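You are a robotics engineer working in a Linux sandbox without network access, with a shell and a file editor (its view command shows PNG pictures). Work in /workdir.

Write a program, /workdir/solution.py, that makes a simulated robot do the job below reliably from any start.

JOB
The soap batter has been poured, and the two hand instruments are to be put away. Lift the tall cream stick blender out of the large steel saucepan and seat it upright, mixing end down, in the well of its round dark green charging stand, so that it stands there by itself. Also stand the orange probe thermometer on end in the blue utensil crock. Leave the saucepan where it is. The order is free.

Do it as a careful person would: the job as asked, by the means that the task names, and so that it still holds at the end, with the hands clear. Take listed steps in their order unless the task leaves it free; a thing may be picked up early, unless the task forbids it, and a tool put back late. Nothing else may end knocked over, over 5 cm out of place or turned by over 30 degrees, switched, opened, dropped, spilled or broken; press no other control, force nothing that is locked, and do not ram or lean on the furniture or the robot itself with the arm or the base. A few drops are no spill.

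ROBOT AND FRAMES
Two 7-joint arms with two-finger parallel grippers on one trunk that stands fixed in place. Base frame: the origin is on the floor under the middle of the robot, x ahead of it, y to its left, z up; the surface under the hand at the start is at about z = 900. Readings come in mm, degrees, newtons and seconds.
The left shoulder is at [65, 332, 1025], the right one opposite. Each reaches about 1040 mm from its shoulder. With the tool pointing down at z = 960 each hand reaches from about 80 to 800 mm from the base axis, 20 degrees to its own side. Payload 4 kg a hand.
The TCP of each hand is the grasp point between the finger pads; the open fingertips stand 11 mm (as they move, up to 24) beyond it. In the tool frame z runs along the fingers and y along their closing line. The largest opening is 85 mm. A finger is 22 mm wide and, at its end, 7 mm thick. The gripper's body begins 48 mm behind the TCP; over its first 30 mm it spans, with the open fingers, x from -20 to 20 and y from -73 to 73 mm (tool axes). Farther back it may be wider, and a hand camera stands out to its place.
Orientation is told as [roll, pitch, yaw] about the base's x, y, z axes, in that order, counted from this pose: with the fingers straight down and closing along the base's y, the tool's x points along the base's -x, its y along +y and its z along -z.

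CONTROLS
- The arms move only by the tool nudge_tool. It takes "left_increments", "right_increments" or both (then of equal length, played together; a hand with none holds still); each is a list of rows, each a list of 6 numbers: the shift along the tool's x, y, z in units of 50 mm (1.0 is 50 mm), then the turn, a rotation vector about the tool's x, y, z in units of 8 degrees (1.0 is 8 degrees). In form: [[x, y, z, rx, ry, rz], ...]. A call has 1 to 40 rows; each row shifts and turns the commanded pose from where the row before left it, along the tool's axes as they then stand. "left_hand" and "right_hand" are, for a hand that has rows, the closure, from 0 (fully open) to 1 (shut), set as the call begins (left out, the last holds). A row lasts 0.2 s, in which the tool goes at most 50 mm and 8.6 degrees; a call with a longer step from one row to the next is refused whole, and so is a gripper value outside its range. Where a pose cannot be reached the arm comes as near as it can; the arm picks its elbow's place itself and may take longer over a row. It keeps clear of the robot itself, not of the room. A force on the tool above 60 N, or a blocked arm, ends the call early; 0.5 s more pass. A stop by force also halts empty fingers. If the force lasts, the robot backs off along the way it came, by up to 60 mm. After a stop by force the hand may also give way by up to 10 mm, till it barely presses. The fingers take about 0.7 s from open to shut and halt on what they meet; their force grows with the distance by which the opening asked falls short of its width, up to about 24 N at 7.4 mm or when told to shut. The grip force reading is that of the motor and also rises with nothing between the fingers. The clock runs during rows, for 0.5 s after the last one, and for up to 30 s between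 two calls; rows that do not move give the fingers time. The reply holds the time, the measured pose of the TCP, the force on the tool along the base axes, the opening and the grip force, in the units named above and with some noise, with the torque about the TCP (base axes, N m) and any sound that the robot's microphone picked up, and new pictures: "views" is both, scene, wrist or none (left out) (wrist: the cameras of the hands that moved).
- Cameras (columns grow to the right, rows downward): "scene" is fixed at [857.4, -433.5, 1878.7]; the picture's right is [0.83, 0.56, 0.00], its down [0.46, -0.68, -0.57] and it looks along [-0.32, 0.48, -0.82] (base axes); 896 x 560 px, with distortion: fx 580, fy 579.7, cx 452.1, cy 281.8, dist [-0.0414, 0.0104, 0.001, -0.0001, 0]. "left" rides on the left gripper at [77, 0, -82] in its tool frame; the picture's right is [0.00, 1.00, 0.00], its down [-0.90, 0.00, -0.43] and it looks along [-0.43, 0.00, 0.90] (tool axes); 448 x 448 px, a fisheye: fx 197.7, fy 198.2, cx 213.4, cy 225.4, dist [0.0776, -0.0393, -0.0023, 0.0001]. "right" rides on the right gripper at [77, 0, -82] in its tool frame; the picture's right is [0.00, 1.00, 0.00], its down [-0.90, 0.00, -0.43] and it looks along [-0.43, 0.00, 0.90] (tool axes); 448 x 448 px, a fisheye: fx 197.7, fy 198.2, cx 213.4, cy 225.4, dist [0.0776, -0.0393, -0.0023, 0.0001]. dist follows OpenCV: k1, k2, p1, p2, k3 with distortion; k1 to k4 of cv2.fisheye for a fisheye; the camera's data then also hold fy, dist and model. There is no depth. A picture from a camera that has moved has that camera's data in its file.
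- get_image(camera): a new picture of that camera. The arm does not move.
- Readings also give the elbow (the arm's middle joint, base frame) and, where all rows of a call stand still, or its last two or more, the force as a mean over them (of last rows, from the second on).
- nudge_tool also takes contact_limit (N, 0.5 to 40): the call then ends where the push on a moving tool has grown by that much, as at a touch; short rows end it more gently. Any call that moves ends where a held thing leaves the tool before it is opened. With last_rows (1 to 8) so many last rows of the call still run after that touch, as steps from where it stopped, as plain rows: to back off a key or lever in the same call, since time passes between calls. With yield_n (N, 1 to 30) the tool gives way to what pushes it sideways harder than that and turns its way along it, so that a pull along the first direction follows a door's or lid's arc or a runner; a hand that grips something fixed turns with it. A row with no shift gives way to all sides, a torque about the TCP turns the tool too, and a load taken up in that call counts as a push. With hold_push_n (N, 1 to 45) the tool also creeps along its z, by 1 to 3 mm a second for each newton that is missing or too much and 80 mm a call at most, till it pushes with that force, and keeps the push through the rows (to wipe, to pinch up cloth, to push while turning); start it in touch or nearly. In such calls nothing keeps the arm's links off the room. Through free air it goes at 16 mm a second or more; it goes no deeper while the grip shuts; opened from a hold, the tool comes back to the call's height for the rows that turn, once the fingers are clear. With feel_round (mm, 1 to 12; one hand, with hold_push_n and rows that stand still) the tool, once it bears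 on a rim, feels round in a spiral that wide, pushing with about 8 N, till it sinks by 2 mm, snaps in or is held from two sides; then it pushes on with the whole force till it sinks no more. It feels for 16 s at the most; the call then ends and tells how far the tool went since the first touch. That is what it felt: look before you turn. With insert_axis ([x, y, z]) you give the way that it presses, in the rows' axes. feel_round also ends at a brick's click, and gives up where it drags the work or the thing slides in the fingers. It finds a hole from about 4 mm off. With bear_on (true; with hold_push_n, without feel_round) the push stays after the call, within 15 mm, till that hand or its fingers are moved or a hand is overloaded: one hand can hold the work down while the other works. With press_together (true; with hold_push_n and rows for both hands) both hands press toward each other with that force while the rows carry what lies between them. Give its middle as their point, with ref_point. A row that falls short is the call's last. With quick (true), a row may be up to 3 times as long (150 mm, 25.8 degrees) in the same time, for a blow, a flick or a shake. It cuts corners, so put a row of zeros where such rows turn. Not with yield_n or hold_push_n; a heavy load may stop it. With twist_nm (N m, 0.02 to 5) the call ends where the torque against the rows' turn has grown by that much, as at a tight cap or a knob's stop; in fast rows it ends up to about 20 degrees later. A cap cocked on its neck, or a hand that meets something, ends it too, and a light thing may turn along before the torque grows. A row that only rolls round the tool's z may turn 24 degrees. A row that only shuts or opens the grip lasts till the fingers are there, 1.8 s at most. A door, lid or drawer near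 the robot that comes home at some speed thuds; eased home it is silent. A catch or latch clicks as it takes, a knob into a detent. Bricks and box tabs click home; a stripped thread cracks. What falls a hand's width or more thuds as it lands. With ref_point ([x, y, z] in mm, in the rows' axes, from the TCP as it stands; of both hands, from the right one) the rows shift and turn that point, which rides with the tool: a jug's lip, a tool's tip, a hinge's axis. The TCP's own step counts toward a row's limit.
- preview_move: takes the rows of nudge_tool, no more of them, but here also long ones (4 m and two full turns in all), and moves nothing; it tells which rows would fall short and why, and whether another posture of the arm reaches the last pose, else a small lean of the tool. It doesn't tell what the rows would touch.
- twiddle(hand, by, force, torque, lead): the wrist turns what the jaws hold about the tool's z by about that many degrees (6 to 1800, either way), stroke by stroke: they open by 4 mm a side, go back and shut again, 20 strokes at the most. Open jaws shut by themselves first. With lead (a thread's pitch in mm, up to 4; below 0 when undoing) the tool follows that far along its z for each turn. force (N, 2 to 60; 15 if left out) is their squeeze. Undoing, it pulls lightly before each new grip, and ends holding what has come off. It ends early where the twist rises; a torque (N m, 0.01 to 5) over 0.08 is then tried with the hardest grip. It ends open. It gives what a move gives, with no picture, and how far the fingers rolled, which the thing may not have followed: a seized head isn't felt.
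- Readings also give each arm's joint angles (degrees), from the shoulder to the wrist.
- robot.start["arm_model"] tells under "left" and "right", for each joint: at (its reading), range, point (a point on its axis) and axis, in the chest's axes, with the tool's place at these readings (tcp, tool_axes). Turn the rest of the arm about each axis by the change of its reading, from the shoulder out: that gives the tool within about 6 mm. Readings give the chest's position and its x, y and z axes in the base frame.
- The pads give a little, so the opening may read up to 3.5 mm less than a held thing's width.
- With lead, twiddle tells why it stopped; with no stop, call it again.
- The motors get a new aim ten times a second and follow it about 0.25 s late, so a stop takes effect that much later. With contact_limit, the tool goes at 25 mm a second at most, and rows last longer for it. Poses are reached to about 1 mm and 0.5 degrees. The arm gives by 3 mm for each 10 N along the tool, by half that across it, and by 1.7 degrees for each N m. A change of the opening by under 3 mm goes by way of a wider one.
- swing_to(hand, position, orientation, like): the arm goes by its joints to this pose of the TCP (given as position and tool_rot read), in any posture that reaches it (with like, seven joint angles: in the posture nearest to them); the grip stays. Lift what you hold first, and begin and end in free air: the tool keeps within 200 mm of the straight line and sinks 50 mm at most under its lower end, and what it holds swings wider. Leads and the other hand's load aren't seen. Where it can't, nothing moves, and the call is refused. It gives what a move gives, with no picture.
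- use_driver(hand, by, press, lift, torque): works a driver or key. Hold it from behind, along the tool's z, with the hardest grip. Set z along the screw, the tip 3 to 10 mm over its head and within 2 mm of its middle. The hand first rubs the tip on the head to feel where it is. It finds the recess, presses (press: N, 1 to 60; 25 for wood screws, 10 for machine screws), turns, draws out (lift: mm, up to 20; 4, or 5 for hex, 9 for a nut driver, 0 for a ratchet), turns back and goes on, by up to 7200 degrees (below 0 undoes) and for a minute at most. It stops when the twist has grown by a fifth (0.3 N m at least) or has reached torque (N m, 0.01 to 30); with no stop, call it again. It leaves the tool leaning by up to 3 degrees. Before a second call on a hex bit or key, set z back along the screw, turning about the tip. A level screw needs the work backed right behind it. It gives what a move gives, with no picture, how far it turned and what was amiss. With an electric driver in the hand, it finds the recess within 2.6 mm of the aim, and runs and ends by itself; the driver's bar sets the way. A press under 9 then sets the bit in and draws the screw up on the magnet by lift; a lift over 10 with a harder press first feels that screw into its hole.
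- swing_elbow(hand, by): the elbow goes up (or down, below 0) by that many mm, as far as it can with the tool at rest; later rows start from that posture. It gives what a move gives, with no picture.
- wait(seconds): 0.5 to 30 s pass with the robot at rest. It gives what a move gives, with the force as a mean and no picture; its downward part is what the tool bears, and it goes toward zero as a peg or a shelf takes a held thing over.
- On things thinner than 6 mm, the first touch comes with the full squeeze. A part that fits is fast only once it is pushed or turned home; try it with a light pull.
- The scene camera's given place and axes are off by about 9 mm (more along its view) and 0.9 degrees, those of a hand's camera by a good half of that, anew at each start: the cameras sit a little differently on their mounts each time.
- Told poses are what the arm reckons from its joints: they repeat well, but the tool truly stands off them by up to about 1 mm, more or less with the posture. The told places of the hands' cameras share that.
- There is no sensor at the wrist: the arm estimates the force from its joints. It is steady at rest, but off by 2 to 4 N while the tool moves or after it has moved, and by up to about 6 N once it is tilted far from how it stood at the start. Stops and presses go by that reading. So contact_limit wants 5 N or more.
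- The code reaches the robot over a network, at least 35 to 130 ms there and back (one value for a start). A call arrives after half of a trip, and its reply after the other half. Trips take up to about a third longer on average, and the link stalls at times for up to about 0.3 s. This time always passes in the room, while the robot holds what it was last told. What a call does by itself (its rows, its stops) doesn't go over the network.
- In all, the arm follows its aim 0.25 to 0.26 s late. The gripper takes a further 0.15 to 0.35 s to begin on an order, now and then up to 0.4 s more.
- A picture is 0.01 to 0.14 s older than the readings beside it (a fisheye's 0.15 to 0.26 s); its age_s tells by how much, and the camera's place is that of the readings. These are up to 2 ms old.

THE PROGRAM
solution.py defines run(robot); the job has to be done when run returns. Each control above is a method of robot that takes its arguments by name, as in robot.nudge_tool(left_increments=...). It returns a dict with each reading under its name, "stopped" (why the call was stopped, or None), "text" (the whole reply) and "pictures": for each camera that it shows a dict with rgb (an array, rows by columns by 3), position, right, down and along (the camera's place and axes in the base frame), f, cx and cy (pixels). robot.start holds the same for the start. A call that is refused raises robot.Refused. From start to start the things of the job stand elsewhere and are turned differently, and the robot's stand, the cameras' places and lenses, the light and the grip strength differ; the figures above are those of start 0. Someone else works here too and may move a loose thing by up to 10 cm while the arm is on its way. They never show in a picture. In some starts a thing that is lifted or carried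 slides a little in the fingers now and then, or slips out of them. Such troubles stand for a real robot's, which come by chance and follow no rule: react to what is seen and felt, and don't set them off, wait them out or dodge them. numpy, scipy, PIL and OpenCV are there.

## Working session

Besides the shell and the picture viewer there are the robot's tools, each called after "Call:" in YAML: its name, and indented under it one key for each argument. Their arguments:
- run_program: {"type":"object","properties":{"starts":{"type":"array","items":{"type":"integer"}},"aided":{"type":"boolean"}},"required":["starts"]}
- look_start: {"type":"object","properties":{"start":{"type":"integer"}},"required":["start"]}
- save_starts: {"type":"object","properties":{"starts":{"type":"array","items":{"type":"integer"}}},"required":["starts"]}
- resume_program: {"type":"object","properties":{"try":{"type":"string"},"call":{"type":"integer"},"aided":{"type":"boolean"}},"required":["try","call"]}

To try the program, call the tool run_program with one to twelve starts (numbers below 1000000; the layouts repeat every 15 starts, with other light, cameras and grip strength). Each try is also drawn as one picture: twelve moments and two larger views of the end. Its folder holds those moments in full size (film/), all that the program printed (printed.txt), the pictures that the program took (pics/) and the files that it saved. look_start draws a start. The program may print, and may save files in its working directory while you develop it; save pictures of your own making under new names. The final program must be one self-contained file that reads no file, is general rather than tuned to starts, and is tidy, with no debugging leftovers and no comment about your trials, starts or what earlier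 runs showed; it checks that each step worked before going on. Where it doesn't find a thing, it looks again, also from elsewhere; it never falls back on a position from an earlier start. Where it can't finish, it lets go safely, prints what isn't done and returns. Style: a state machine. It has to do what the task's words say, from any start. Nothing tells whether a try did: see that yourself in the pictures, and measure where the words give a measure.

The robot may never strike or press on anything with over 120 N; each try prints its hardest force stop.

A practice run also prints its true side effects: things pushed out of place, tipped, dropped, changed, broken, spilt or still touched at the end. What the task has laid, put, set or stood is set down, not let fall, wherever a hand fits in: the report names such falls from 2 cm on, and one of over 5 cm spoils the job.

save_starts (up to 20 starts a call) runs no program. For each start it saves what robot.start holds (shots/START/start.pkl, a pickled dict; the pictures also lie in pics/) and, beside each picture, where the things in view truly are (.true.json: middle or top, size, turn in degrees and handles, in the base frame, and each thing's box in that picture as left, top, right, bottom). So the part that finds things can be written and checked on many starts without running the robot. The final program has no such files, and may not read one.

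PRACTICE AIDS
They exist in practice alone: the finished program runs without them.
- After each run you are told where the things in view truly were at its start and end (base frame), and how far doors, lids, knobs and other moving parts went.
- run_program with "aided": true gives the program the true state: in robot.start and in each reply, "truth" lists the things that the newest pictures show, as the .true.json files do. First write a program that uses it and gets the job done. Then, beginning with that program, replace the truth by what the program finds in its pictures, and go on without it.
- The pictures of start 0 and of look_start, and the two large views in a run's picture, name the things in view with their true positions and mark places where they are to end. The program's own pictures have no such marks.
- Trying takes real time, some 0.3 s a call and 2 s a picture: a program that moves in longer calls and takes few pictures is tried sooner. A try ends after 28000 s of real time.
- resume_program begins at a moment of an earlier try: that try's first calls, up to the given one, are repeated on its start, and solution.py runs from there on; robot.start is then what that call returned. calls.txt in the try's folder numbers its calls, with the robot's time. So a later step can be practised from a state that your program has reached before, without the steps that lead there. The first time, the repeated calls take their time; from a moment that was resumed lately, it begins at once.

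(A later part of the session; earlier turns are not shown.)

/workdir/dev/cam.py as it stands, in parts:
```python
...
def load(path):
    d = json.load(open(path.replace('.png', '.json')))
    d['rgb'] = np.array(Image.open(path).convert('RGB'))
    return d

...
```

Call:
run_program:
  starts: [1,2,3,4,5,6]
  aided: true

```text
start 1: the program ran to its end; ended at 131 s after 86 calls; force stops 0; side effects: none; picture: runs/006_start1/film.png
truly, at the start (base frame, mm): cordless stick blender middle [800.0, 285.0, 1085.0], turned -51.0 degrees; blender's charging stand middle [775.0, -107.0, 920.0], turned -90.0 degrees; probe thermometer middle [633.0, -284.0, 909.0], turned -40.0 degrees; utensil crock middle [549.0, -7.0, 980.0], turned -127.0 degrees; saucepan of soap batter middle [764.0, 346.0, 963.0], turned -51.0 degrees
truly, at the end (base frame, mm): cordless stick blender middle [803.0, 282.0, 1085.0], turned -49.0 degrees; blender's charging stand middle [775.0, -107.0, 920.0], turned -90.0 degrees; probe thermometer middle [548.0, -12.0, 1000.0], turned -84.0 degrees; utensil crock middle [549.0, -7.0, 980.0], turned -127.0 degrees; saucepan of soap batter middle [764.0, 346.0, 963.0], turned -51.0 degrees; thermometer's on/off key middle [554.0, -66.0, 1071.0], slid to -0.0 (shut 0.0, open 2.0); blender's charging stand cord middle [836.0, -208.0, 938.0]; blender's run key middle [803.0, 282.0, 1265.0], slid to -0.0 (shut 0.0, open 2.0); blender's charging stand plug middle [929.0, -260.0, 921.0], turned -90.0 degrees
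truly, parts that move: thermometer's on/off key slides from 0 (shut) to 2 (open) mm: -0 at the start, -0 to -0 on the way, -0 at the end; blender's run key slides from 0 (shut) to 2 (open) mm: -0 at the start, -0 to -0 on the way, -0 at the end
72.2  -0.1  31.9]
   route right 60 1 60
over [ -8.   36.2  -7.3  64.4 -76.9 100.  101.7] [ -6.2  35.9  -3.6  64.8 -79.  101.4 102.3]
th_over t=61 TH [554.0, -35.0, 1195.0] -79.0 100 BL [800.0, 285.0, 1085.0] 0 open 32.0 inhand [-74.    0.4  42.7]
th_in t=65 TH [553.0, -33.0, 1022.0] -80.0 100 BL [800.0, 285.0, 1085.0] 0 open 32.0 inhand [-73.6  -0.3  43.5]
set stopped in row 9 (right hand): the force on the tool changed by as much as was asked; the commanded pose now lies on the row's line, as far along as the tool got [-0.2 -0.1  4.5] [1.8 1.9 0.3]
th_set t=68 TH [553.0, -34.0, 1015.0] -79.0 100 BL [800.0, 285.0, 1085.0] 0 open 32.0 inhand [-73.2  -0.2  42.7]
th_free t=72 TH [548.0, -12.0, 1000.0] -84.0 122 BL [800.0, 285.0, 1085.0] 0 open 54.0 inhand [-85.6  -1.1  66.7]
th_done t=75 TH [548.0, -12.0, 1000.0] -84.0 122 BL [800.0, 285.0, 1085.0] 0 open 54.0 inhand [-145.3   -1.5  152.7]
   route right 0 3 0
watch [-26.6  32.7  -1.8 123.5  69.3 -83.4 -22. ] [-25.3  32.7   0.  123.4  69.3 -84.3 -22.3] [ 605.  -268.  1107.4] 75.0
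watch t=91 TH [548.0, -12.0, 1000.0] -84.0 122 BL [800.0, 285.0, 1085.0] 0 open 84.8 inhand [-115.  -224.7  128.2]
   route left 0 1 0
bl_far t=96 TH [548.0, -12.0, 1000.0] -84.0 122 BL [800.0, 285.0, 1085.0] 0 open 85.2 inhand [-180.2   -0.9  176. ]
bl_hover t=100 TH [548.0, -12.0, 1000.0] -84.0 122 BL [800.0, 285.0, 1085.0] 0 open 85.2 inhand [-109.7    0.8   91.4]
at [  4.   24.9   1.1 102.1   1.3 -32.8  -1.7]
bl_at t=103 TH [548.0, -12.0, 1000.0] -84.0 122 BL [800.0, 285.0, 1085.0] 0 open 85.2 inhand [-109.3   -0.4   11.7]
bl_grip t=106 TH [548.0, -12.0, 1000.0] -84.0 122 BL [800.0, 285.0, 1086.0] 0 open 43.2 inhand [-108.6   -0.3   11.7]
grip 43.2 36.6 [-0.5 -0.8 -0.2]
lift stopped in row 10 (left hand): the held thing left the tool; the commanded pose is now the measured one
bl_lift t=110 TH [548.0, -12.0, 1000.0] -84.0 122 BL [803.0, 282.0, 1085.0] 0 open 0.0 inhand [-261.3    3.5   27.5]
weight [-0.4  0.5 -1.5]
routes 13 True
carry None [ 30.7  32.7  -1.2  76.   -0.7 -14.6   1.5]
bl_over t=118 TH [548.0, -12.0, 1000.0] -84.0 122 BL [803.0, 282.0, 1085.0] 0 open 0.0 inhand [-185.9 -346.8 -163. ]
seat None [ 0.2  0.  -6.5] [-0.3 -0.1  1.2]
bl_set t=125 TH [548.0, -12.0, 1000.0] -84.0 122 BL [803.0, 282.0, 1085.0] 0 open 0.0 inhand [-121.7 -347.4 -167.4]
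rest [ 0.2  0.  -6. ] [-0.2  0.5  1.1] [0.03, -0.06, 0.5]
bl_done t=131 TH [548.0, -12.0, 1000.0] -84.0 122 BL [803.0, 282.0, 1085.0] 0 open 85.2 inhand [-121.6 -348.   -57.3]

start 2: the program ran to its end; ended at 6 s after 8 calls; force stops 0; side effects: none; picture: runs/006_start2/film.png
truly, at the start (base frame, mm): cordless stick blender middle [728.0, 321.0, 1085.0], turned 21.0 degrees; blender's charging stand middle [675.0, -157.0, 920.0], turned -90.0 degrees; probe thermometer middle [471.0, -434.0, 909.0], turned 108.0 degrees; utensil crock middle [694.0, -7.0, 980.0], turned -172.0 degrees; saucepan of soap batter middle [658.0, 305.0, 963.0], turned 21.0 degrees; thermometer's on/off key middle [444.0, -349.0, 917.0], slid to -0.0 (shut 0.0, open 2.0)
truly, at the end (base frame, mm): cordless stick blender middle [728.0, 321.0, 1085.0], turned 21.0 degrees; blender's charging stand middle [675.0, -157.0, 920.0], turned -90.0 degrees; probe thermometer middle [471.0, -434.0, 909.0], turned 108.0 degrees; utensil crock middle [694.0, -7.0, 980.0], turned -172.0 degrees; saucepan of soap batter middle [658.0, 305.0, 963.0], turned 21.0 degrees; thermometer's on/off key middle [444.0, -349.0, 917.0], slid to -0.0 (shut 0.0, open 2.0)
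truly, parts that move: thermometer's on/off key slides from 0 (shut) to 2 (open) mm: -0 at the start, -0 to -0 on the way, -0 at the end
LEAN [10]
FAILED Trouble('no clear way for the left arm')
[('cordless stick blender', [728.0, 321.0, 1085.0], 0, 21.0), ("blender's charging stand", [675.0, -157.0, 920.0], 0, -90.0), ('probe thermometer', [471.0, -434.0, 909.0], 0, 108.0), ('utensil crock', [694.0, -7.0, 980.0], 0, -172.0), ('saucepan of soap batter', [658.0, 305.0, 963.0], 0, 21.0), ("thermometer's on/off key", [444.0, -349.0, 917.0], None, None)]
[('cordless stick blender', [728.0, 321.0, 1085.0], 0, 21.0), ("blender's charging stand", [675.0, -157.0, 920.0], 0, -90.0), ('probe thermometer', [471.0, -434.0, 909.0], 0, 108.0), ('utensil crock', [694.0, -7.0, 980.0], 0, -172.0), ('saucepan of soap batter', [658.0, 305.0, 963.0], 0, 21.0), ("thermometer's on/off key", [444.0, -349.0, 917.0], None, None)]

start 3: the program ran to its end; ended at 102 s after 77 calls; force stops 0; side effects: none; picture: runs/006_start3/film.png
truly, at the start (base frame, mm): cordless stick blender middle [693.0, 325.0, 1085.0], turned -74.0 degrees; blender's charging stand middle [675.0, -107.0, 920.0], turned -90.0 degrees; probe thermometer middle [423.0, -175.0, 909.0], turned -65.0 degrees; utensil crock middle [640.0, 39.0, 980.0], turned -73.0 degrees; saucepan of soap batter middle [684.0, 396.0, 963.0], turned -74.0 degrees; thermometer's on/off key middle [461.0, -255.0, 917.0], slid to -0.0 (shut 0.0, open 2.0)
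truly, at the end (base frame, mm): cordless stick blender middle [675.0, -109.0, 1092.0], turned -109.0 degrees; blender's charging stand middle [675.0, -107.0, 920.0], turned -90.0 degrees; probe thermometer middle [678.0, 40.0, 1016.0], turned 1.0 degrees; utensil crock middle [640.0, 39.0, 980.0], turned -73.0 degrees; saucepan of soap batter middle [684.0, 396.0, 963.0], turned -74.0 degrees; blender's run key middle [675.0, -109.0, 1272.0], slid to -0.0 (shut 0.0, open 2.0); blender's charging stand cord middle [736.0, -208.0, 938.0]; blender's charging stand plug middle [829.0, -260.0, 921.0], turned -90.0 degrees; whisk middle [950.0, -415.0, 927.0], turned 0.0 degrees
truly, parts that move: thermometer's on/off key slides from 0 (shut) to 2 (open) mm: -0 at the start, -0 to -0 on the way, -0 at the end; blender's run key slides from 0 (shut) to 2 (open) mm: -0 at the start, -0 to -0 on the way, -0 at the end
31.8 inhand [61.4 -0.9 57.8]
   route right 60 3 60
over [ 47.2  28.1   1.8  50.8  40.8  62.6 127.8] [ 46.5  28.2   0.1  50.9  42.2  62.9 126.9]
th_over t=38 TH [678.0, 39.0, 1199.0] 5.0 86 BL [693.0, 325.0, 1085.0] 0 open 31.8 inhand [61.3 -0.3 56.9]
th_in t=42 TH [679.0, 39.0, 1025.0] 1.0 86 BL [693.0, 325.0, 1085.0] 0 open 31.8 inhand [61.2  0.1 56.9]
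set stopped in row 9 (right hand): the force on the tool changed by as much as was asked; the commanded pose now lies on the row's line, as far along as the tool got [-0.4  0.3  3.2] [ 1.  -1.6  2.6]
th_set t=45 TH [678.0, 40.0, 1016.0] 1.0 86 BL [693.0, 325.0, 1085.0] 0 open 31.8 inhand [61.3  0.5 57.1]
th_free t=48 TH [678.0, 40.0, 1016.0] 1.0 86 BL [693.0, 325.0, 1085.0] 0 open 54.0 inhand [62.1 -0.2 56.3]
th_done t=51 TH [678.0, 40.0, 1016.0] 1.0 86 BL [693.0, 325.0, 1085.0] 0 open 54.0 inhand [111.4  -0.4 170. ]
   route right 0 3 0
watch [-37.6  34.   -1.6 120.3  89.7 -92.3 -25.9] [-36.4  33.8  -0.  120.4  89.4 -93.  -25.9] [ 539.  -297.5 1107.4] 90.0
watch t=64 TH [678.0, 40.0, 1016.0] 1.0 86 BL [693.0, 325.0, 1085.0] 0 open 85.1 inhand [-110.8  -82.6  350.3]
   route left 0 1 0
bl_far t=68 TH [678.0, 40.0, 1016.0] 1.0 86 BL [693.0, 325.0, 1085.0] 0 open 85.1 inhand [-174.7    1.4  207.8]
bl_hover t=71 TH [678.0, 40.0, 1016.0] 1.0 86 BL [693.0, 325.0, 1085.0] 0 open 85.1 inhand [-106.5   -1.5  110.3]
at [  3.4   8.7   4.5 113.9   7.7 -18.7  -7.5]
bl_at t=74 TH [678.0, 40.0, 1016.0] 1.0 86 BL [693.0, 325.0, 1085.0] 0 open 85.1 inhand [-106.5   -0.5   30.4]
bl_grip t=77 TH [678.0, 40.0, 1016.0] 1.0 86 BL [693.0, 325.0, 1085.0] 0 open 43.7 inhand [-106.7   -0.7   30.4]
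grip 43.7 32.7 [ 0.5 -0.2 -0.6]
lift None
bl_lift t=81 TH [678.0, 40.0, 1016.0] 1.0 86 BL [693.0, 325.0, 1245.0] 0 open 43.7 inhand [-106.1   -0.    30.1]
weight [ 0.7  0.1 -6.6]
routes 6 True
carry None [ 39.3  20.5   5.6  85.2  46.8  -2.7 -48.5]
bl_over t=89 TH [678.0, 40.0, 1016.0] 1.0 86 BL [675.0, -109.0, 1149.0] 0 open 43.7 inhand [-106.6   -0.5   31. ]
seat stopped in row 24 (left hand): the force on the tool changed by as much as was asked; the commanded pose now lies on the row's line, as far along as the tool got [ 0.3 -0.9  0.2] [-0.1  0.1  3.1]
bl_set t=96 TH [678.0, 40.0, 1016.0] 1.0 86 BL [675.0, -109.0, 1093.0] 0 open 43.7 inhand [-105.9   -0.1   30.4]
rest [ 0.3 -0.9  0.2] [-0.4 -0.3  1.6] [0.07, 0.16, 0.25]
bl_done t=102 TH [678.0, 40.0, 1016.0] 1.0 86 BL [675.0, -109.0, 1092.0] 0 open 85.1 inhand [-106.2   -0.1  140.9]

start 4: the program ran to its end; ended at 110 s after 76 calls; force stops 0; side effects: none; picture: runs/006_start4/film.png
truly, at the start (base frame, mm): cordless stick blender middle [773.0, 337.0, 1085.0], turned -76.0 degrees; blender's charging stand middle [675.0, -57.0, 920.0], turned -90.0 degrees; probe thermometer middle [470.0, 125.0, 909.0], turned -40.0 degrees; utensil crock middle [743.0, 103.0, 980.0], turned 151.0 degrees; saucepan of soap batter middle [766.0, 408.0, 963.0], turned -76.0 degrees; thermometer's on/off key middle [538.0, 68.0, 917.0], slid to -0.0 (shut 0.0, open 2.0)
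truly, at the end (base frame, mm): cordless stick blender middle [675.0, -57.0, 1092.0], turned -109.0 degrees; blender's charging stand middle [675.0, -57.0, 920.0], turned -90.0 degrees; probe thermometer middle [773.0, 127.0, 1016.0], turned 34.0 degrees; utensil crock middle [743.0, 103.0, 980.0], turned 151.0 degrees; saucepan of soap batter middle [766.0, 408.0, 963.0], turned -76.0 degrees; blender's run key middle [675.0, -57.0, 1272.0], slid to -0.0 (shut 0.0, open 2.0); thermometer's on/off key middle [773.0, 126.0, 1105.0], slid to -0.0 (shut 0.0, open 2.0); blender's charging stand cord middle [736.0, -158.0, 938.0]; blender's charging stand plug middle [829.0, -210.0, 921.0], turned -90.0 degrees; whisk middle [950.0, -365.0, 927.0], turned 0.0 degrees; spatula with a wooden handle middle [885.0, -35.0, 906.0], turned -178.0 degrees
truly, parts that move: thermometer's on/off key slides from 0 (shut) to 2 (open) mm: -0 at the start, -0 to -0 on the way, -0 at the end; blender's run key slides from 0 (shut) to 2 (open) mm: -0 at the start, -0 to -0 on the way, -0 at the end
te right 60 3 60
over [ 26.9  35.4  -4.5  48.  -14.4  32.3  18.5] [ 27.2  35.4  -3.5  48.  -15.6  32.4  19.2]
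th_over t=47 TH [771.0, 129.0, 1198.0] 39.0 86 BL [773.0, 337.0, 1085.0] 0 open 31.9 inhand [-68.6  -0.5  44.7]
th_in t=51 TH [772.0, 127.0, 1024.0] 39.0 86 BL [773.0, 337.0, 1085.0] 0 open 31.9 inhand [-68.4   0.1  44. ]
set stopped in row 10 (right hand): the force on the tool changed by as much as was asked; the commanded pose now lies on the row's line, as far along as the tool got [0.5 0.1 4.2] [0.9 0.1 2.8]
th_set t=54 TH [773.0, 128.0, 1016.0] 39.0 86 BL [773.0, 337.0, 1085.0] 0 open 31.9 inhand [-68.4   0.2  44.9]
th_free t=58 TH [773.0, 127.0, 1016.0] 34.0 86 BL [773.0, 337.0, 1085.0] 0 open 54.0 inhand [-68.6   1.4  43.9]
th_done t=60 TH [773.0, 127.0, 1016.0] 34.0 86 BL [773.0, 337.0, 1085.0] 0 open 54.0 inhand [-123.3    1.6  148.4]
   route right 0 1 0
watch [-31.1  33.7  -1.5 120.   86.8 -90.6 -26.2] [-30.   33.9  -0.  120.2  86.3 -91.5 -26. ] [ 549.  -254.3 1107.4] 90.0
watch t=70 TH [773.0, 127.0, 1016.0] 34.0 86 BL [773.0, 337.0, 1085.0] 0 open 84.7 inhand [-113.2  -16.3  437. ]
   route left 0 1 0
bl_far t=75 TH [773.0, 127.0, 1016.0] 34.0 86 BL [773.0, 337.0, 1085.0] 0 open 85.1 inhand [-179.5    0.1  176.7]
bl_hover t=78 TH [773.0, 127.0, 1016.0] 34.0 86 BL [773.0, 337.0, 1085.0] 0 open 85.1 inhand [-109.6   -1.    91.8]
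at [  0.4  22.    1.7 107.3   1.2 -35.4  -1.5]
bl_at t=81 TH [773.0, 127.0, 1016.0] 34.0 86 BL [773.0, 337.0, 1085.0] 0 open 85.1 inhand [-109.8    0.7   10.6]
bl_grip t=84 TH [773.0, 127.0, 1016.0] 34.0 86 BL [773.0, 337.0, 1086.0] 0 open 43.7 inhand [-108.8    0.6   10.5]
grip 43.7 42.8 [-0.5 -0.2  0.2]
lift None
bl_lift t=88 TH [773.0, 127.0, 1016.0] 34.0 86 BL [773.0, 338.0, 1245.0] 0 open 43.7 inhand [-109.6   -0.3   10.3]
weight [ 1.1  0.7 -5.7]
routes 5 True
carry None [ 36.5  18.8   6.5  98.    6.2 -22.5  -7.5]
bl_over t=97 TH [773.0, 127.0, 1016.0] 34.0 86 BL [677.0, -57.0, 1149.0] 1 open 43.7 inhand [-109.1    0.1   10.8]
seat stopped in row 23 (left hand): the force on the tool changed by as much as was asked; the commanded pose now lies on the row's line, as far along as the tool got [-0.6  0.5  0.3] [-0.5 -1.   4.3]
bl_set t=104 TH [773.0, 127.0, 1016.0] 34.0 86 BL [676.0, -57.0, 1093.0] 0 open 43.7 inhand [-108.9    0.5   10.5]
rest [0.4 0.2 0.1] [ 0.9 -0.1  3.8] [-0.32, -0.1, -0.37]
bl_done t=110 TH [773.0, 127.0, 1016.0] 34.0 86 BL [675.0, -57.0, 1092.0] 0 open 85.1 inhand [-108.9    0.9  119.3]

start 5: the program ran to its end; ended at 104 s after 77 calls; force stops 0; side effects: charging stand cord was pushed out of place; picture: runs/006_start5/film.png
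truly, at the start (base frame, mm): cordless stick blender middle [825.0, 265.0, 1085.0], turned -90.0 degrees; blender's charging stand middle [675.0, -107.0, 920.0], turned -90.0 degrees; probe thermometer middle [713.0, -316.0, 909.0], turned -112.0 degrees; utensil crock middle [513.0, 208.0, 980.0], turned -107.0 degrees; saucepan of soap batter middle [835.0, 335.0, 963.0], turned -90.0 degrees
truly, at the end (base frame, mm): cordless stick blender middle [700.0, -34.0, 1092.0], turned -115.0 degrees; blender's charging stand middle [699.0, -34.0, 920.0], turned 2.0 degrees; probe thermometer middle [548.0, 220.0, 1015.0], turned 18.0 degrees; utensil crock middle [513.0, 208.0, 980.0], turned -107.0 degrees; saucepan of soap batter middle [835.0, 335.0, 963.0], turned -90.0 degrees; blender's run key middle [700.0, -34.0, 1272.0], slid to -0.0 (shut 0.0, open 2.0); blender's charging stand cord middle [782.0, 45.0, 942.0]; blender's charging stand plug middle [779.0, 146.0, 921.0], turned 36.0 degrees; spatula with a wooden handle middle [892.0, -85.0, 906.0], turned -177.0 degrees; whisk middle [950.0, -415.0, 927.0], turned 0.0 degrees
truly, parts that move: blender's run key slides from 0 (shut) to 2 (open) mm: -0 at the start, -0 to -0 on the way, -0 at the end; thermometer's on/off key slides from 0 (shut) to 2 (open) mm: -0 at the start, -0 to -0 on the way, -0 at the end
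4]
   route right 60 3 60
over [ 62.4  32.    0.9  41.9  35.3  66.2 135.3] [ 61.9  31.6   0.   43.   36.1  65.4 135. ]
th_over t=39 TH [546.0, 221.0, 1199.0] 17.0 83 BL [825.0, 265.0, 1085.0] 0 open 31.9 inhand [61.3  0.3 56.9]
th_in t=43 TH [548.0, 220.0, 1025.0] 17.0 83 BL [825.0, 265.0, 1085.0] 0 open 31.9 inhand [61.1  0.2 57. ]
set stopped in row 10 (right hand): the force on the tool changed by as much as was asked; the commanded pose now lies on the row's line, as far along as the tool got [-0.5 -0.3  3.4] [ 0.5 -1.5  2.5]
th_set t=46 TH [547.0, 220.0, 1016.0] 18.0 83 BL [825.0, 265.0, 1085.0] 0 open 31.9 inhand [61.2  0.7 56.8]
th_free t=50 TH [548.0, 220.0, 1015.0] 18.0 83 BL [825.0, 265.0, 1085.0] 0 open 53.9 inhand [61.5  0.4 58.2]
th_done t=53 TH [548.0, 220.0, 1015.0] 18.0 83 BL [825.0, 265.0, 1085.0] 0 open 53.9 inhand [109.6   0.1 172.8]
   route right 0 3 0
watch [-27.1  36.3  -2.3 113.7  85.  -88.8 -29.6] [-25.5  36.3  -0.  113.7  84.6 -90.3 -29.8] [ 581.7 -236.5 1107.4] 90.0
watch t=67 TH [548.0, 220.0, 1015.0] 18.0 83 BL [825.0, 265.0, 1085.0] 0 open 84.7 inhand [-109.4 -258.2  372.6]
   route left 0 1 0
bl_far t=72 TH [548.0, 220.0, 1015.0] 18.0 83 BL [825.0, 265.0, 1085.0] 0 open 85.1 inhand [-179.6   -0.6  176.9]
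bl_hover t=75 TH [548.0, 220.0, 1015.0] 18.0 83 BL [825.0, 265.0, 1085.0] 0 open 85.1 inhand [-109.4    0.4   91.8]
at [  5.3  27.9   1.   97.    1.4 -31.1  -1.3]
bl_at t=78 TH [548.0, 220.0, 1015.0] 18.0 83 BL [825.0, 265.0, 1085.0] 0 open 85.1 inhand [-110.3    0.3   11.4]
bl_grip t=81 TH [548.0, 220.0, 1015.0] 18.0 83 BL [825.0, 264.0, 1086.0] 0 open 43.1 inhand [-109.3    1.9   11.4]
grip 43.1 38.5 [0.3 1.7 0. ]
lift None
bl_lift t=85 TH [548.0, 220.0, 1015.0] 18.0 83 BL [826.0, 264.0, 1245.0] 0 open 43.1 inhand [-109.6    1.8   11.1]
weight [ 0.6 -0.4 -7.6]
routes 14 True
carry None [ 26.   20.   -4.   96.6   0.2 -22.3   1. ]
bl_over t=92 TH [548.0, 220.0, 1015.0] 18.0 83 BL [699.0, -34.0, 1148.0] 0 open 43.1 inhand [-109.5    1.7   10.7]
seat stopped in row 23 (left hand): the force on the tool changed by as much as was asked; the commanded pose now lies on the row's line, as far along as the tool got [-0.7 -0.6 -0. ] [-0.5 -1.4  3.5]
bl_set t=98 TH [548.0, 220.0, 1015.0] 18.0 83 BL [700.0, -34.0, 1092.0] 0 open 43.1 inhand [-110.3    1.4   11.6]
rest [-0.7 -0.6 -0. ] [-0.5 -1.5  2.2] [0.12, -0.03, -0.04]
bl_done t=104 TH [548.0, 220.0, 1015.0] 18.0 83 BL [700.0, -34.0, 1092.0] 0 open 84.7 inhand [-110.7    1.4  120.7]

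start 6: the program ran to its end; ended at 111 s after 78 calls; force stops 0; side effects: none; picture: runs/006_start6/film.png
truly, at the start (base frame, mm): cordless stick blender middle [707.0, 360.0, 1085.0], turned -19.0 degrees; blender's charging stand middle [625.0, -107.0, 920.0], turned -90.0 degrees; probe thermometer middle [483.0, -160.0, 909.0], turned -85.0 degrees; utensil crock middle [633.0, 72.0, 980.0], turned 22.0 degrees; saucepan of soap batter middle [644.0, 393.0, 963.0], turned -19.0 degrees; thermometer's on/off key middle [491.0, -248.0, 917.0], slid to -0.0 (shut 0.0, open 2.0)
truly, at the end (base frame, mm): cordless stick blender middle [708.0, 361.0, 1085.0], turned -22.0 degrees; blender's charging stand middle [625.0, -107.0, 920.0], turned -90.0 degrees; probe thermometer middle [665.0, 97.0, 1016.0], turned 49.0 degrees; utensil crock middle [634.0, 72.0, 980.0], turned 22.0 degrees; saucepan of soap batter middle [644.0, 393.0, 963.0], turned -19.0 degrees; blender's charging stand cord middle [686.0, -208.0, 938.0]; blender's charging stand plug middle [779.0, -260.0, 921.0], turned -90.0 degrees; blender's run key middle [708.0, 361.0, 1265.0], slid to -0.0 (shut 0.0, open 2.0)
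truly, parts that move: thermometer's on/off key slides from 0 (shut) to 2 (open) mm: -0 at the start, -0 to -0 on the way, -0 at the end; blender's run key slides from 0 (shut) to 2 (open) mm: -0 at the start, -0 to -0 on the way, -0 at the end
 949.0] -85.0 0 BL [707.0, 360.0, 1085.0] 0 open 31.9 inhand [-61.8   1.1  56.7]
   route right 60 3 60
over [31.  21.8 -2.7 61.3 -7.2 40.9  9.4] [32.  22.  -0.9 61.  -8.6 41.3 10.4]
th_over t=48 TH [665.0, 100.0, 1198.0] 31.0 88 BL [707.0, 360.0, 1085.0] 0 open 31.9 inhand [-59.6  -0.   61.3]
th_in t=51 TH [665.0, 97.0, 1023.0] 38.0 88 BL [707.0, 360.0, 1085.0] 0 open 31.9 inhand [-59.7   0.2  60.9]
set stopped in row 10 (right hand): the force on the tool changed by as much as was asked; the commanded pose now lies on the row's line, as far along as the tool got [ 0.  -1.8  4.7] [ 1.1 -0.1  0.1]
th_set t=55 TH [665.0, 97.0, 1016.0] 44.0 88 BL [707.0, 360.0, 1085.0] 0 open 31.9 inhand [-60.4   0.1  60.4]
th_free t=58 TH [665.0, 97.0, 1016.0] 49.0 88 BL [707.0, 360.0, 1085.0] 0 open 54.0 inhand [-61.5   1.3  59. ]
th_done t=61 TH [665.0, 97.0, 1016.0] 49.0 88 BL [707.0, 360.0, 1085.0] 0 open 54.0 inhand [-111.5    1.6  171.7]
   route right 0 3 0
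watch [-41.7  10.1   3.2 120.7 -78.2  89.3 131.3] [-44.6  10.   -0.2 120.9 -78.2  88.3 131.3] [ 469.9 -306.4 1179.9] 90.0
watch t=73 TH [665.0, 97.0, 1016.0] 49.0 88 BL [707.0, 360.0, 1085.0] 0 open 85.2 inhand [-85.7 -91.5 460.8]
   route left 0 1 0
bl_far t=76 TH [665.0, 97.0, 1016.0] 49.0 88 BL [707.0, 360.0, 1085.0] 0 open 85.2 inhand [-175.3   -0.9  207.5]
bl_hover t=79 TH [665.0, 97.0, 1016.0] 49.0 88 BL [707.0, 360.0, 1085.0] 0 open 85.2 inhand [-106.2    1.   110.9]
at [  1.7  10.6   5.9 111.8   6.6 -18.4  -7. ]
bl_at t=82 TH [665.0, 97.0, 1016.0] 49.0 88 BL [707.0, 360.0, 1085.0] 0 open 85.2 inhand [-106.6   -0.2   30.5]
bl_grip t=86 TH [665.0, 97.0, 1016.0] 49.0 88 BL [707.0, 360.0, 1085.0] 0 open 43.7 inhand [-106.7    0.2   30.4]
grip 43.7 31.6 [0.  0.1 0. ]
lift stopped in row 10 (left hand): the held thing left the tool; the commanded pose is now the measured one
bl_lift t=90 TH [665.0, 97.0, 1016.0] 49.0 88 BL [708.0, 361.0, 1085.0] 0 open 0.0 inhand [-257.2   -2.2   69.4]
weight [ 0.6 -1.1  0.6]
routes 7 True
carry None [ 48.3  15.4  14.   93.4  37.5  -6.  -40.2]
bl_over t=99 TH [665.0, 97.0, 1016.0] 49.0 88 BL [708.0, 361.0, 1085.0] 0 open 0.0 inhand [-219.7 -420.9 -168.6]
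seat None [ 0.3  0.5 -5.9] [-0.6  0.9 -0.5]
bl_set t=105 TH [665.0, 97.0, 1016.0] 49.0 88 BL [708.0, 361.0, 1085.0] 0 open 0.0 inhand [-164.2 -419.2 -184.6]
rest [ 0.3  0.6 -5.8] [-0.7  0.7 -0.5] [0.0, -0.32, 0.17]
bl_done t=111 TH [665.0, 97.0, 1016.0] 49.0 88 BL [708.0, 361.0, 1085.0] 0 open 85.2 inhand [-164.1 -418.9  -75.2]
```

```bash
cd /workdir/runs; for s in 1 4 5 6; do echo == $s; head -16 006_start$s/printed.txt | cut -c1-190; done; python3 - <<'EOF'
import pickle
for e in pickle.load(open('006_start5/log.pkl','rb')):
    for t in e['truth']:
        if t['name']=="blender's charging stand": print(e['tag'],e['name'],e['now']['time'],t['centre'],t['yaw'],e['now']['right_position'],e['now']['left_position'])
EOF
```

```text
== 1
LEAN [4]
   route left 0 2 0
park [-27.9 -12.7  10.4  96.3 -19.6  33.6  24. ]
park t=12 TH [633.0, -284.0, 909.0] -40.0 0 BL [800.0, 285.0, 1085.0] 0 open 85.2 inhand [-270.2 -184.3  341.7]
   route right 0 1 0
hover right [ -0.5  48.6  -1.1  38.3   1.   93.1 139.9] [ -0.3  48.7  -0.   38.3   0.   93.1 140.3]
th_hover t=19 TH [633.0, -284.0, 909.0] -40.0 0 BL [800.0, 285.0, 1085.0] 0 open 54.4 inhand [ 73.5   0.5 101.1]
th_at t=24 TH [550.0, -341.0, 909.0] -22.0 0 BL [800.0, 285.0, 1085.0] 0 open 54.4 inhand [102.2 -97.   15.4]
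MOVED late
   route right 0 2 0
hover right [ -5.4  45.2   1.   45.6  -3.6  98.6 -16.1] [ -5.8  45.4  -0.2  45.3  -2.7  98.9 -16.5]
th_hover t=39 TH [550.0, -341.0, 909.0] -22.0 0 BL [800.0, 285.0, 1085.0] 0 open 54.4 inhand [-58.3   0.7 114.9]
th_at t=44 TH [550.0, -341.0, 909.0] -22.0 0 BL [800.0, 285.0, 1085.0] 0 open 54.4 inhand [-72.3   0.2  31.6]
stopped None [0.3 0.1 0.4] [-0.6 -2.7  0.9]
grip 32.0 37.1 [-0.2 -2.7  1.3]
lift None
== 4
LEAN [4]
   route left 0 2 0
park [-28.6 -12.5  10.   95.9 -20.   34.3  24.4]
park t=11 TH [470.0, 125.0, 909.0] -40.0 0 BL [773.0, 337.0, 1085.0] 0 open 85.1 inhand [-98.5 183.4 342.3]
   route right 0 2 0
hover right [ 31.5  51.8   1.2  35.  -20.2  99.4 -73. ] [ 31.   52.2  -0.9  34.1 -18.5  99.7 -73.8]
th_hover t=28 TH [470.0, 125.0, 909.0] -40.0 0 BL [773.0, 337.0, 1085.0] 0 open 54.3 inhand [-38.6  -0.  124.2]
th_at t=32 TH [470.0, 125.0, 909.0] -40.0 0 BL [773.0, 337.0, 1085.0] 0 open 54.3 inhand [-68.    0.2  44.8]
stopped None [0.3 0.2 0.3] [0.8 0.  0.8]
grip 31.9 42.1 [ 0.7 -0.1  0.5]
lift None
th_lift t=37 TH [470.0, 125.0, 949.0] -40.0 0 BL [773.0, 337.0, 1085.0] 0 open 31.9 inhand [-68.1  -0.3  44.3]
   route right 60 3 60
over [ 26.9  35.4  -4.5  48.  -14.4  32.3  18.5] [ 27.2  35.4  -3.5  48.  -15.6  32.4  19.2]
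th_over t=47 TH [771.0, 129.0, 1198.0] 39.0 86 BL [773.0, 337.0, 1085.0] 0 open 31.9 inhand [-68.6  -0.5  44.7]
th_in t=51 TH [772.0, 127.0, 1024.0] 39.0 86 BL [773.0, 337.0, 1085.0] 0 open 31.9 inhand [-68.4   0.1  44. ]
== 5
LEAN [7]
   route left 0 2 0
park [-28.1 -12.7  10.5  96.2 -20.2  33.8  24.9]
park t=10 TH [713.0, -316.0, 909.0] -112.0 0 BL [825.0, 265.0, 1085.0] 0 open 85.1 inhand [-354.5 -199.7  341.9]
   route right 0 1 0
hover right [-20.6  43.9  -1.1  54.9 -29.7  81.6  92.5] [-20.3  43.6  -0.4  55.4 -30.1  81.2  92.7]
th_hover t=18 TH [713.0, -316.0, 909.0] -112.0 0 BL [825.0, 265.0, 1085.0] 0 open 54.3 inhand [ 19.1   0.7 130.5]
th_at t=22 TH [713.0, -316.0, 909.0] -112.0 0 BL [825.0, 265.0, 1085.0] 0 open 54.3 inhand [61.5 -0.1 57.6]
stopped None [-0.5 -0.4  0.6] [ 0.8 -0.1  0.3]
grip 31.9 38.5 [-1.5 -0.9 -0.6]
lift None
th_lift t=27 TH [713.0, -316.0, 948.0] -112.0 0 BL [825.0, 265.0, 1085.0] 0 open 31.9 inhand [61.5  0.4 57.4]
   route right 60 3 60
over [ 62.4  32.    0.9  41.9  35.3  66.2 135.3] [ 61.9  31.6   0.   43.   36.1  65.4 135. ]
th_over t=39 TH [546.0, 221.0, 1199.0] 17.0 83 BL [825.0, 265.0, 1085.0] 0 open 31.9 inhand [61.3  0.3 56.9]
th_in t=43 TH [548.0, 220.0, 1025.0] 17.0 83 BL [825.0, 265.0, 1085.0] 0 open 31.9 inhand [61.1  0.2 57. ]
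== 6
LEAN [4]
   route left 0 2 0
park [-29.7 -12.5   9.4  95.9 -21.1  34.4  25.2]
park t=11 TH [483.0, -160.0, 909.0] -85.0 0 BL [707.0, 360.0, 1085.0] 0 open 85.2 inhand [-127.   -38.4  342.1]
   route right 0 2 0
hover right [ -8.6  22.8  -0.1  92.2 -30.3  74.9 -65.8] [ -8.6  22.8  -0.1  92.  -30.2  75.  -66. ]
th_hover t=28 TH [483.0, -160.0, 909.0] -85.0 0 BL [707.0, 360.0, 1085.0] 0 open 54.5 inhand [-18.4   0.4 130.1]
th_at t=32 TH [483.0, -160.0, 909.0] -85.0 0 BL [707.0, 360.0, 1085.0] 0 open 54.5 inhand [-61.4  -0.3  57.3]
stopped None [-0.1 -0.2  0.7] [-0.3  0.6  1.3]
grip 31.9 31.6 [-1.5  1.5  0.1]
lift None
th_lift t=37 TH [482.0, -160.0, 949.0] -85.0 0 BL [707.0, 360.0, 1085.0] 0 open 31.9 inhand [-61.8   1.1  56.7]
   route right 60 3 60
over [31.  21.8 -2.7 61.3 -7.2 40.9  9.4] [32.  22.  -0.9 61.  -8.6 41.3 10.4]
th_over t=48 TH [665.0, 100.0, 1198.0] 31.0 88 BL [707.0, 360.0, 1085.0] 0 open 31.9 inhand [-59.6  -0.   61.3]
th_in t=51 TH [665.0, 97.0, 1023.0] 38.0 88 BL [707.0, 360.0, 1085.0] 0 open 31.9 inhand [-59.7   0.2  60.9]
start scene 0.0 [675.0, -107.0, 920.0] -90.0 [358.5, -115.7, 1250.6] [329.1, 183.6, 1250.7]
start right 0.0 [675.0, -107.0, 920.0] -90.0 [358.5, -115.7, 1250.6] [329.1, 183.6, 1250.7]
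start left 0.0 [675.0, -107.0, 920.0] -90.0 [358.5, -115.7, 1250.6] [329.1, 183.6, 1250.7]
park left 10.2 [675.0, -107.0, 920.0] -90.0 [358.5, -115.7, 1250.6] [480.2, 600.0, 1340.4]
th_hover right 18.2 [675.0, -107.0, 920.0] -90.0 [682.3, -391.8, 1012.5] [480.2, 600.0, 1340.4]
th_hover scene 18.2 [675.0, -107.0, 920.0] -90.0 [682.3, -391.8, 1012.5] [480.2, 600.0, 1340.4]
th_at right 22.3 [675.0, -107.0, 920.0] -90.0 [682.0, -392.0, 928.1] [480.2, 600.0, 1340.4]
th_lift right 27.1 [675.0, -107.0, 920.0] -90.0 [682.1, -391.8, 967.5] [480.2, 600.0, 1340.4]
th_over right 38.6 [699.0, -34.0, 920.0] 2.0 [538.0, 217.8, 1282.2] [480.2, 600.0, 1340.4]
th_over left 38.6 [699.0, -34.0, 920.0] 2.0 [538.0, 217.8, 1282.2] [480.2, 600.0, 1340.4]
th_over scene 38.6 [699.0, -34.0, 920.0] 2.0 [538.0, 217.8, 1282.2] [480.2, 600.0, 1340.4]
th_in right 42.8 [699.0, -34.0, 920.0] 2.0 [539.6, 216.7, 1108.1] [480.2, 600.0, 1340.4]
th_set right 46.4 [699.0, -34.0, 920.0] 2.0 [538.5, 216.3, 1099.0] [480.1, 600.0, 1340.4]
th_free right 49.5 [699.0, -34.0, 920.0] 2.0 [538.5, 216.3, 1099.0] [480.1, 600.0, 1340.4]
th_done right 53.1 [699.0, -34.0, 920.0] 2.0 [478.7, 195.0, 1205.9] [480.1, 600.0, 1340.4]
th_done scene 53.1 [699.0, -34.0, 920.0] 2.0 [478.7, 195.0, 1205.9] [480.1, 600.0, 1340.4]
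watch right 66.7 [699.0, -34.0, 920.0] 2.0 [581.8, -235.9, 1107.0] [480.1, 600.0, 1340.4]
bl_far left 72.0 [699.0, -34.0, 920.0] 2.0 [581.8, -235.9, 1107.0] [662.1, 279.8, 1276.8]
bl_hover left 74.8 [699.0, -34.0, 920.0] 2.0 [581.8, -235.9, 1106.9] [741.7, 273.5, 1200.7]
bl_at left 77.7 [699.0, -34.0, 920.0] 2.0 [581.8, -235.9, 1106.9] [821.1, 265.1, 1195.8]
bl_grip left 81.2 [699.0, -34.0, 920.0] 2.0 [581.8, -235.9, 1107.0] [821.0, 265.9, 1195.8]
bl_lift left 84.9 [699.0, -34.0, 920.0] 2.0 [582.0, -235.8, 1106.9] [822.1, 265.7, 1355.1]
bl_lift scene 84.9 [699.0, -34.0, 920.0] 2.0 [582.0, -235.8, 1106.9] [822.1, 265.7, 1355.1]
bl_over left 91.8 [699.0, -34.0, 920.0] 2.0 [582.0, -235.9, 1106.9] [697.7, -30.9, 1258.0]
bl_over right 91.8 [699.0, -34.0, 920.0] 2.0 [582.0, -235.9, 1106.9] [697.7, -30.9, 1258.0]
bl_over scene 91.8 [699.0, -34.0, 920.0] 2.0 [582.0, -235.9, 1106.9] [697.7, -30.9, 1258.0]
bl_set left 98.5 [699.0, -34.0, 920.0] 2.0 [581.9, -235.9, 1106.9] [696.9, -30.8, 1202.8]
bl_set right 98.5 [699.0, -34.0, 920.0] 2.0 [581.9, -235.9, 1106.9] [696.9, -30.8, 1202.8]
bl_done left 104.2 [699.0, -34.0, 920.0] 2.0 [581.8, -235.8, 1107.0] [602.2, 23.6, 1210.1]
bl_done right 104.2 [699.0, -34.0, 920.0] 2.0 [581.8, -235.8, 1107.0] [602.2, 23.6, 1210.1]
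bl_done scene 104.2 [699.0, -34.0, 920.0] 2.0 [581.8, -235.8, 1107.0] [602.2, 23.6, 1210.1]
```

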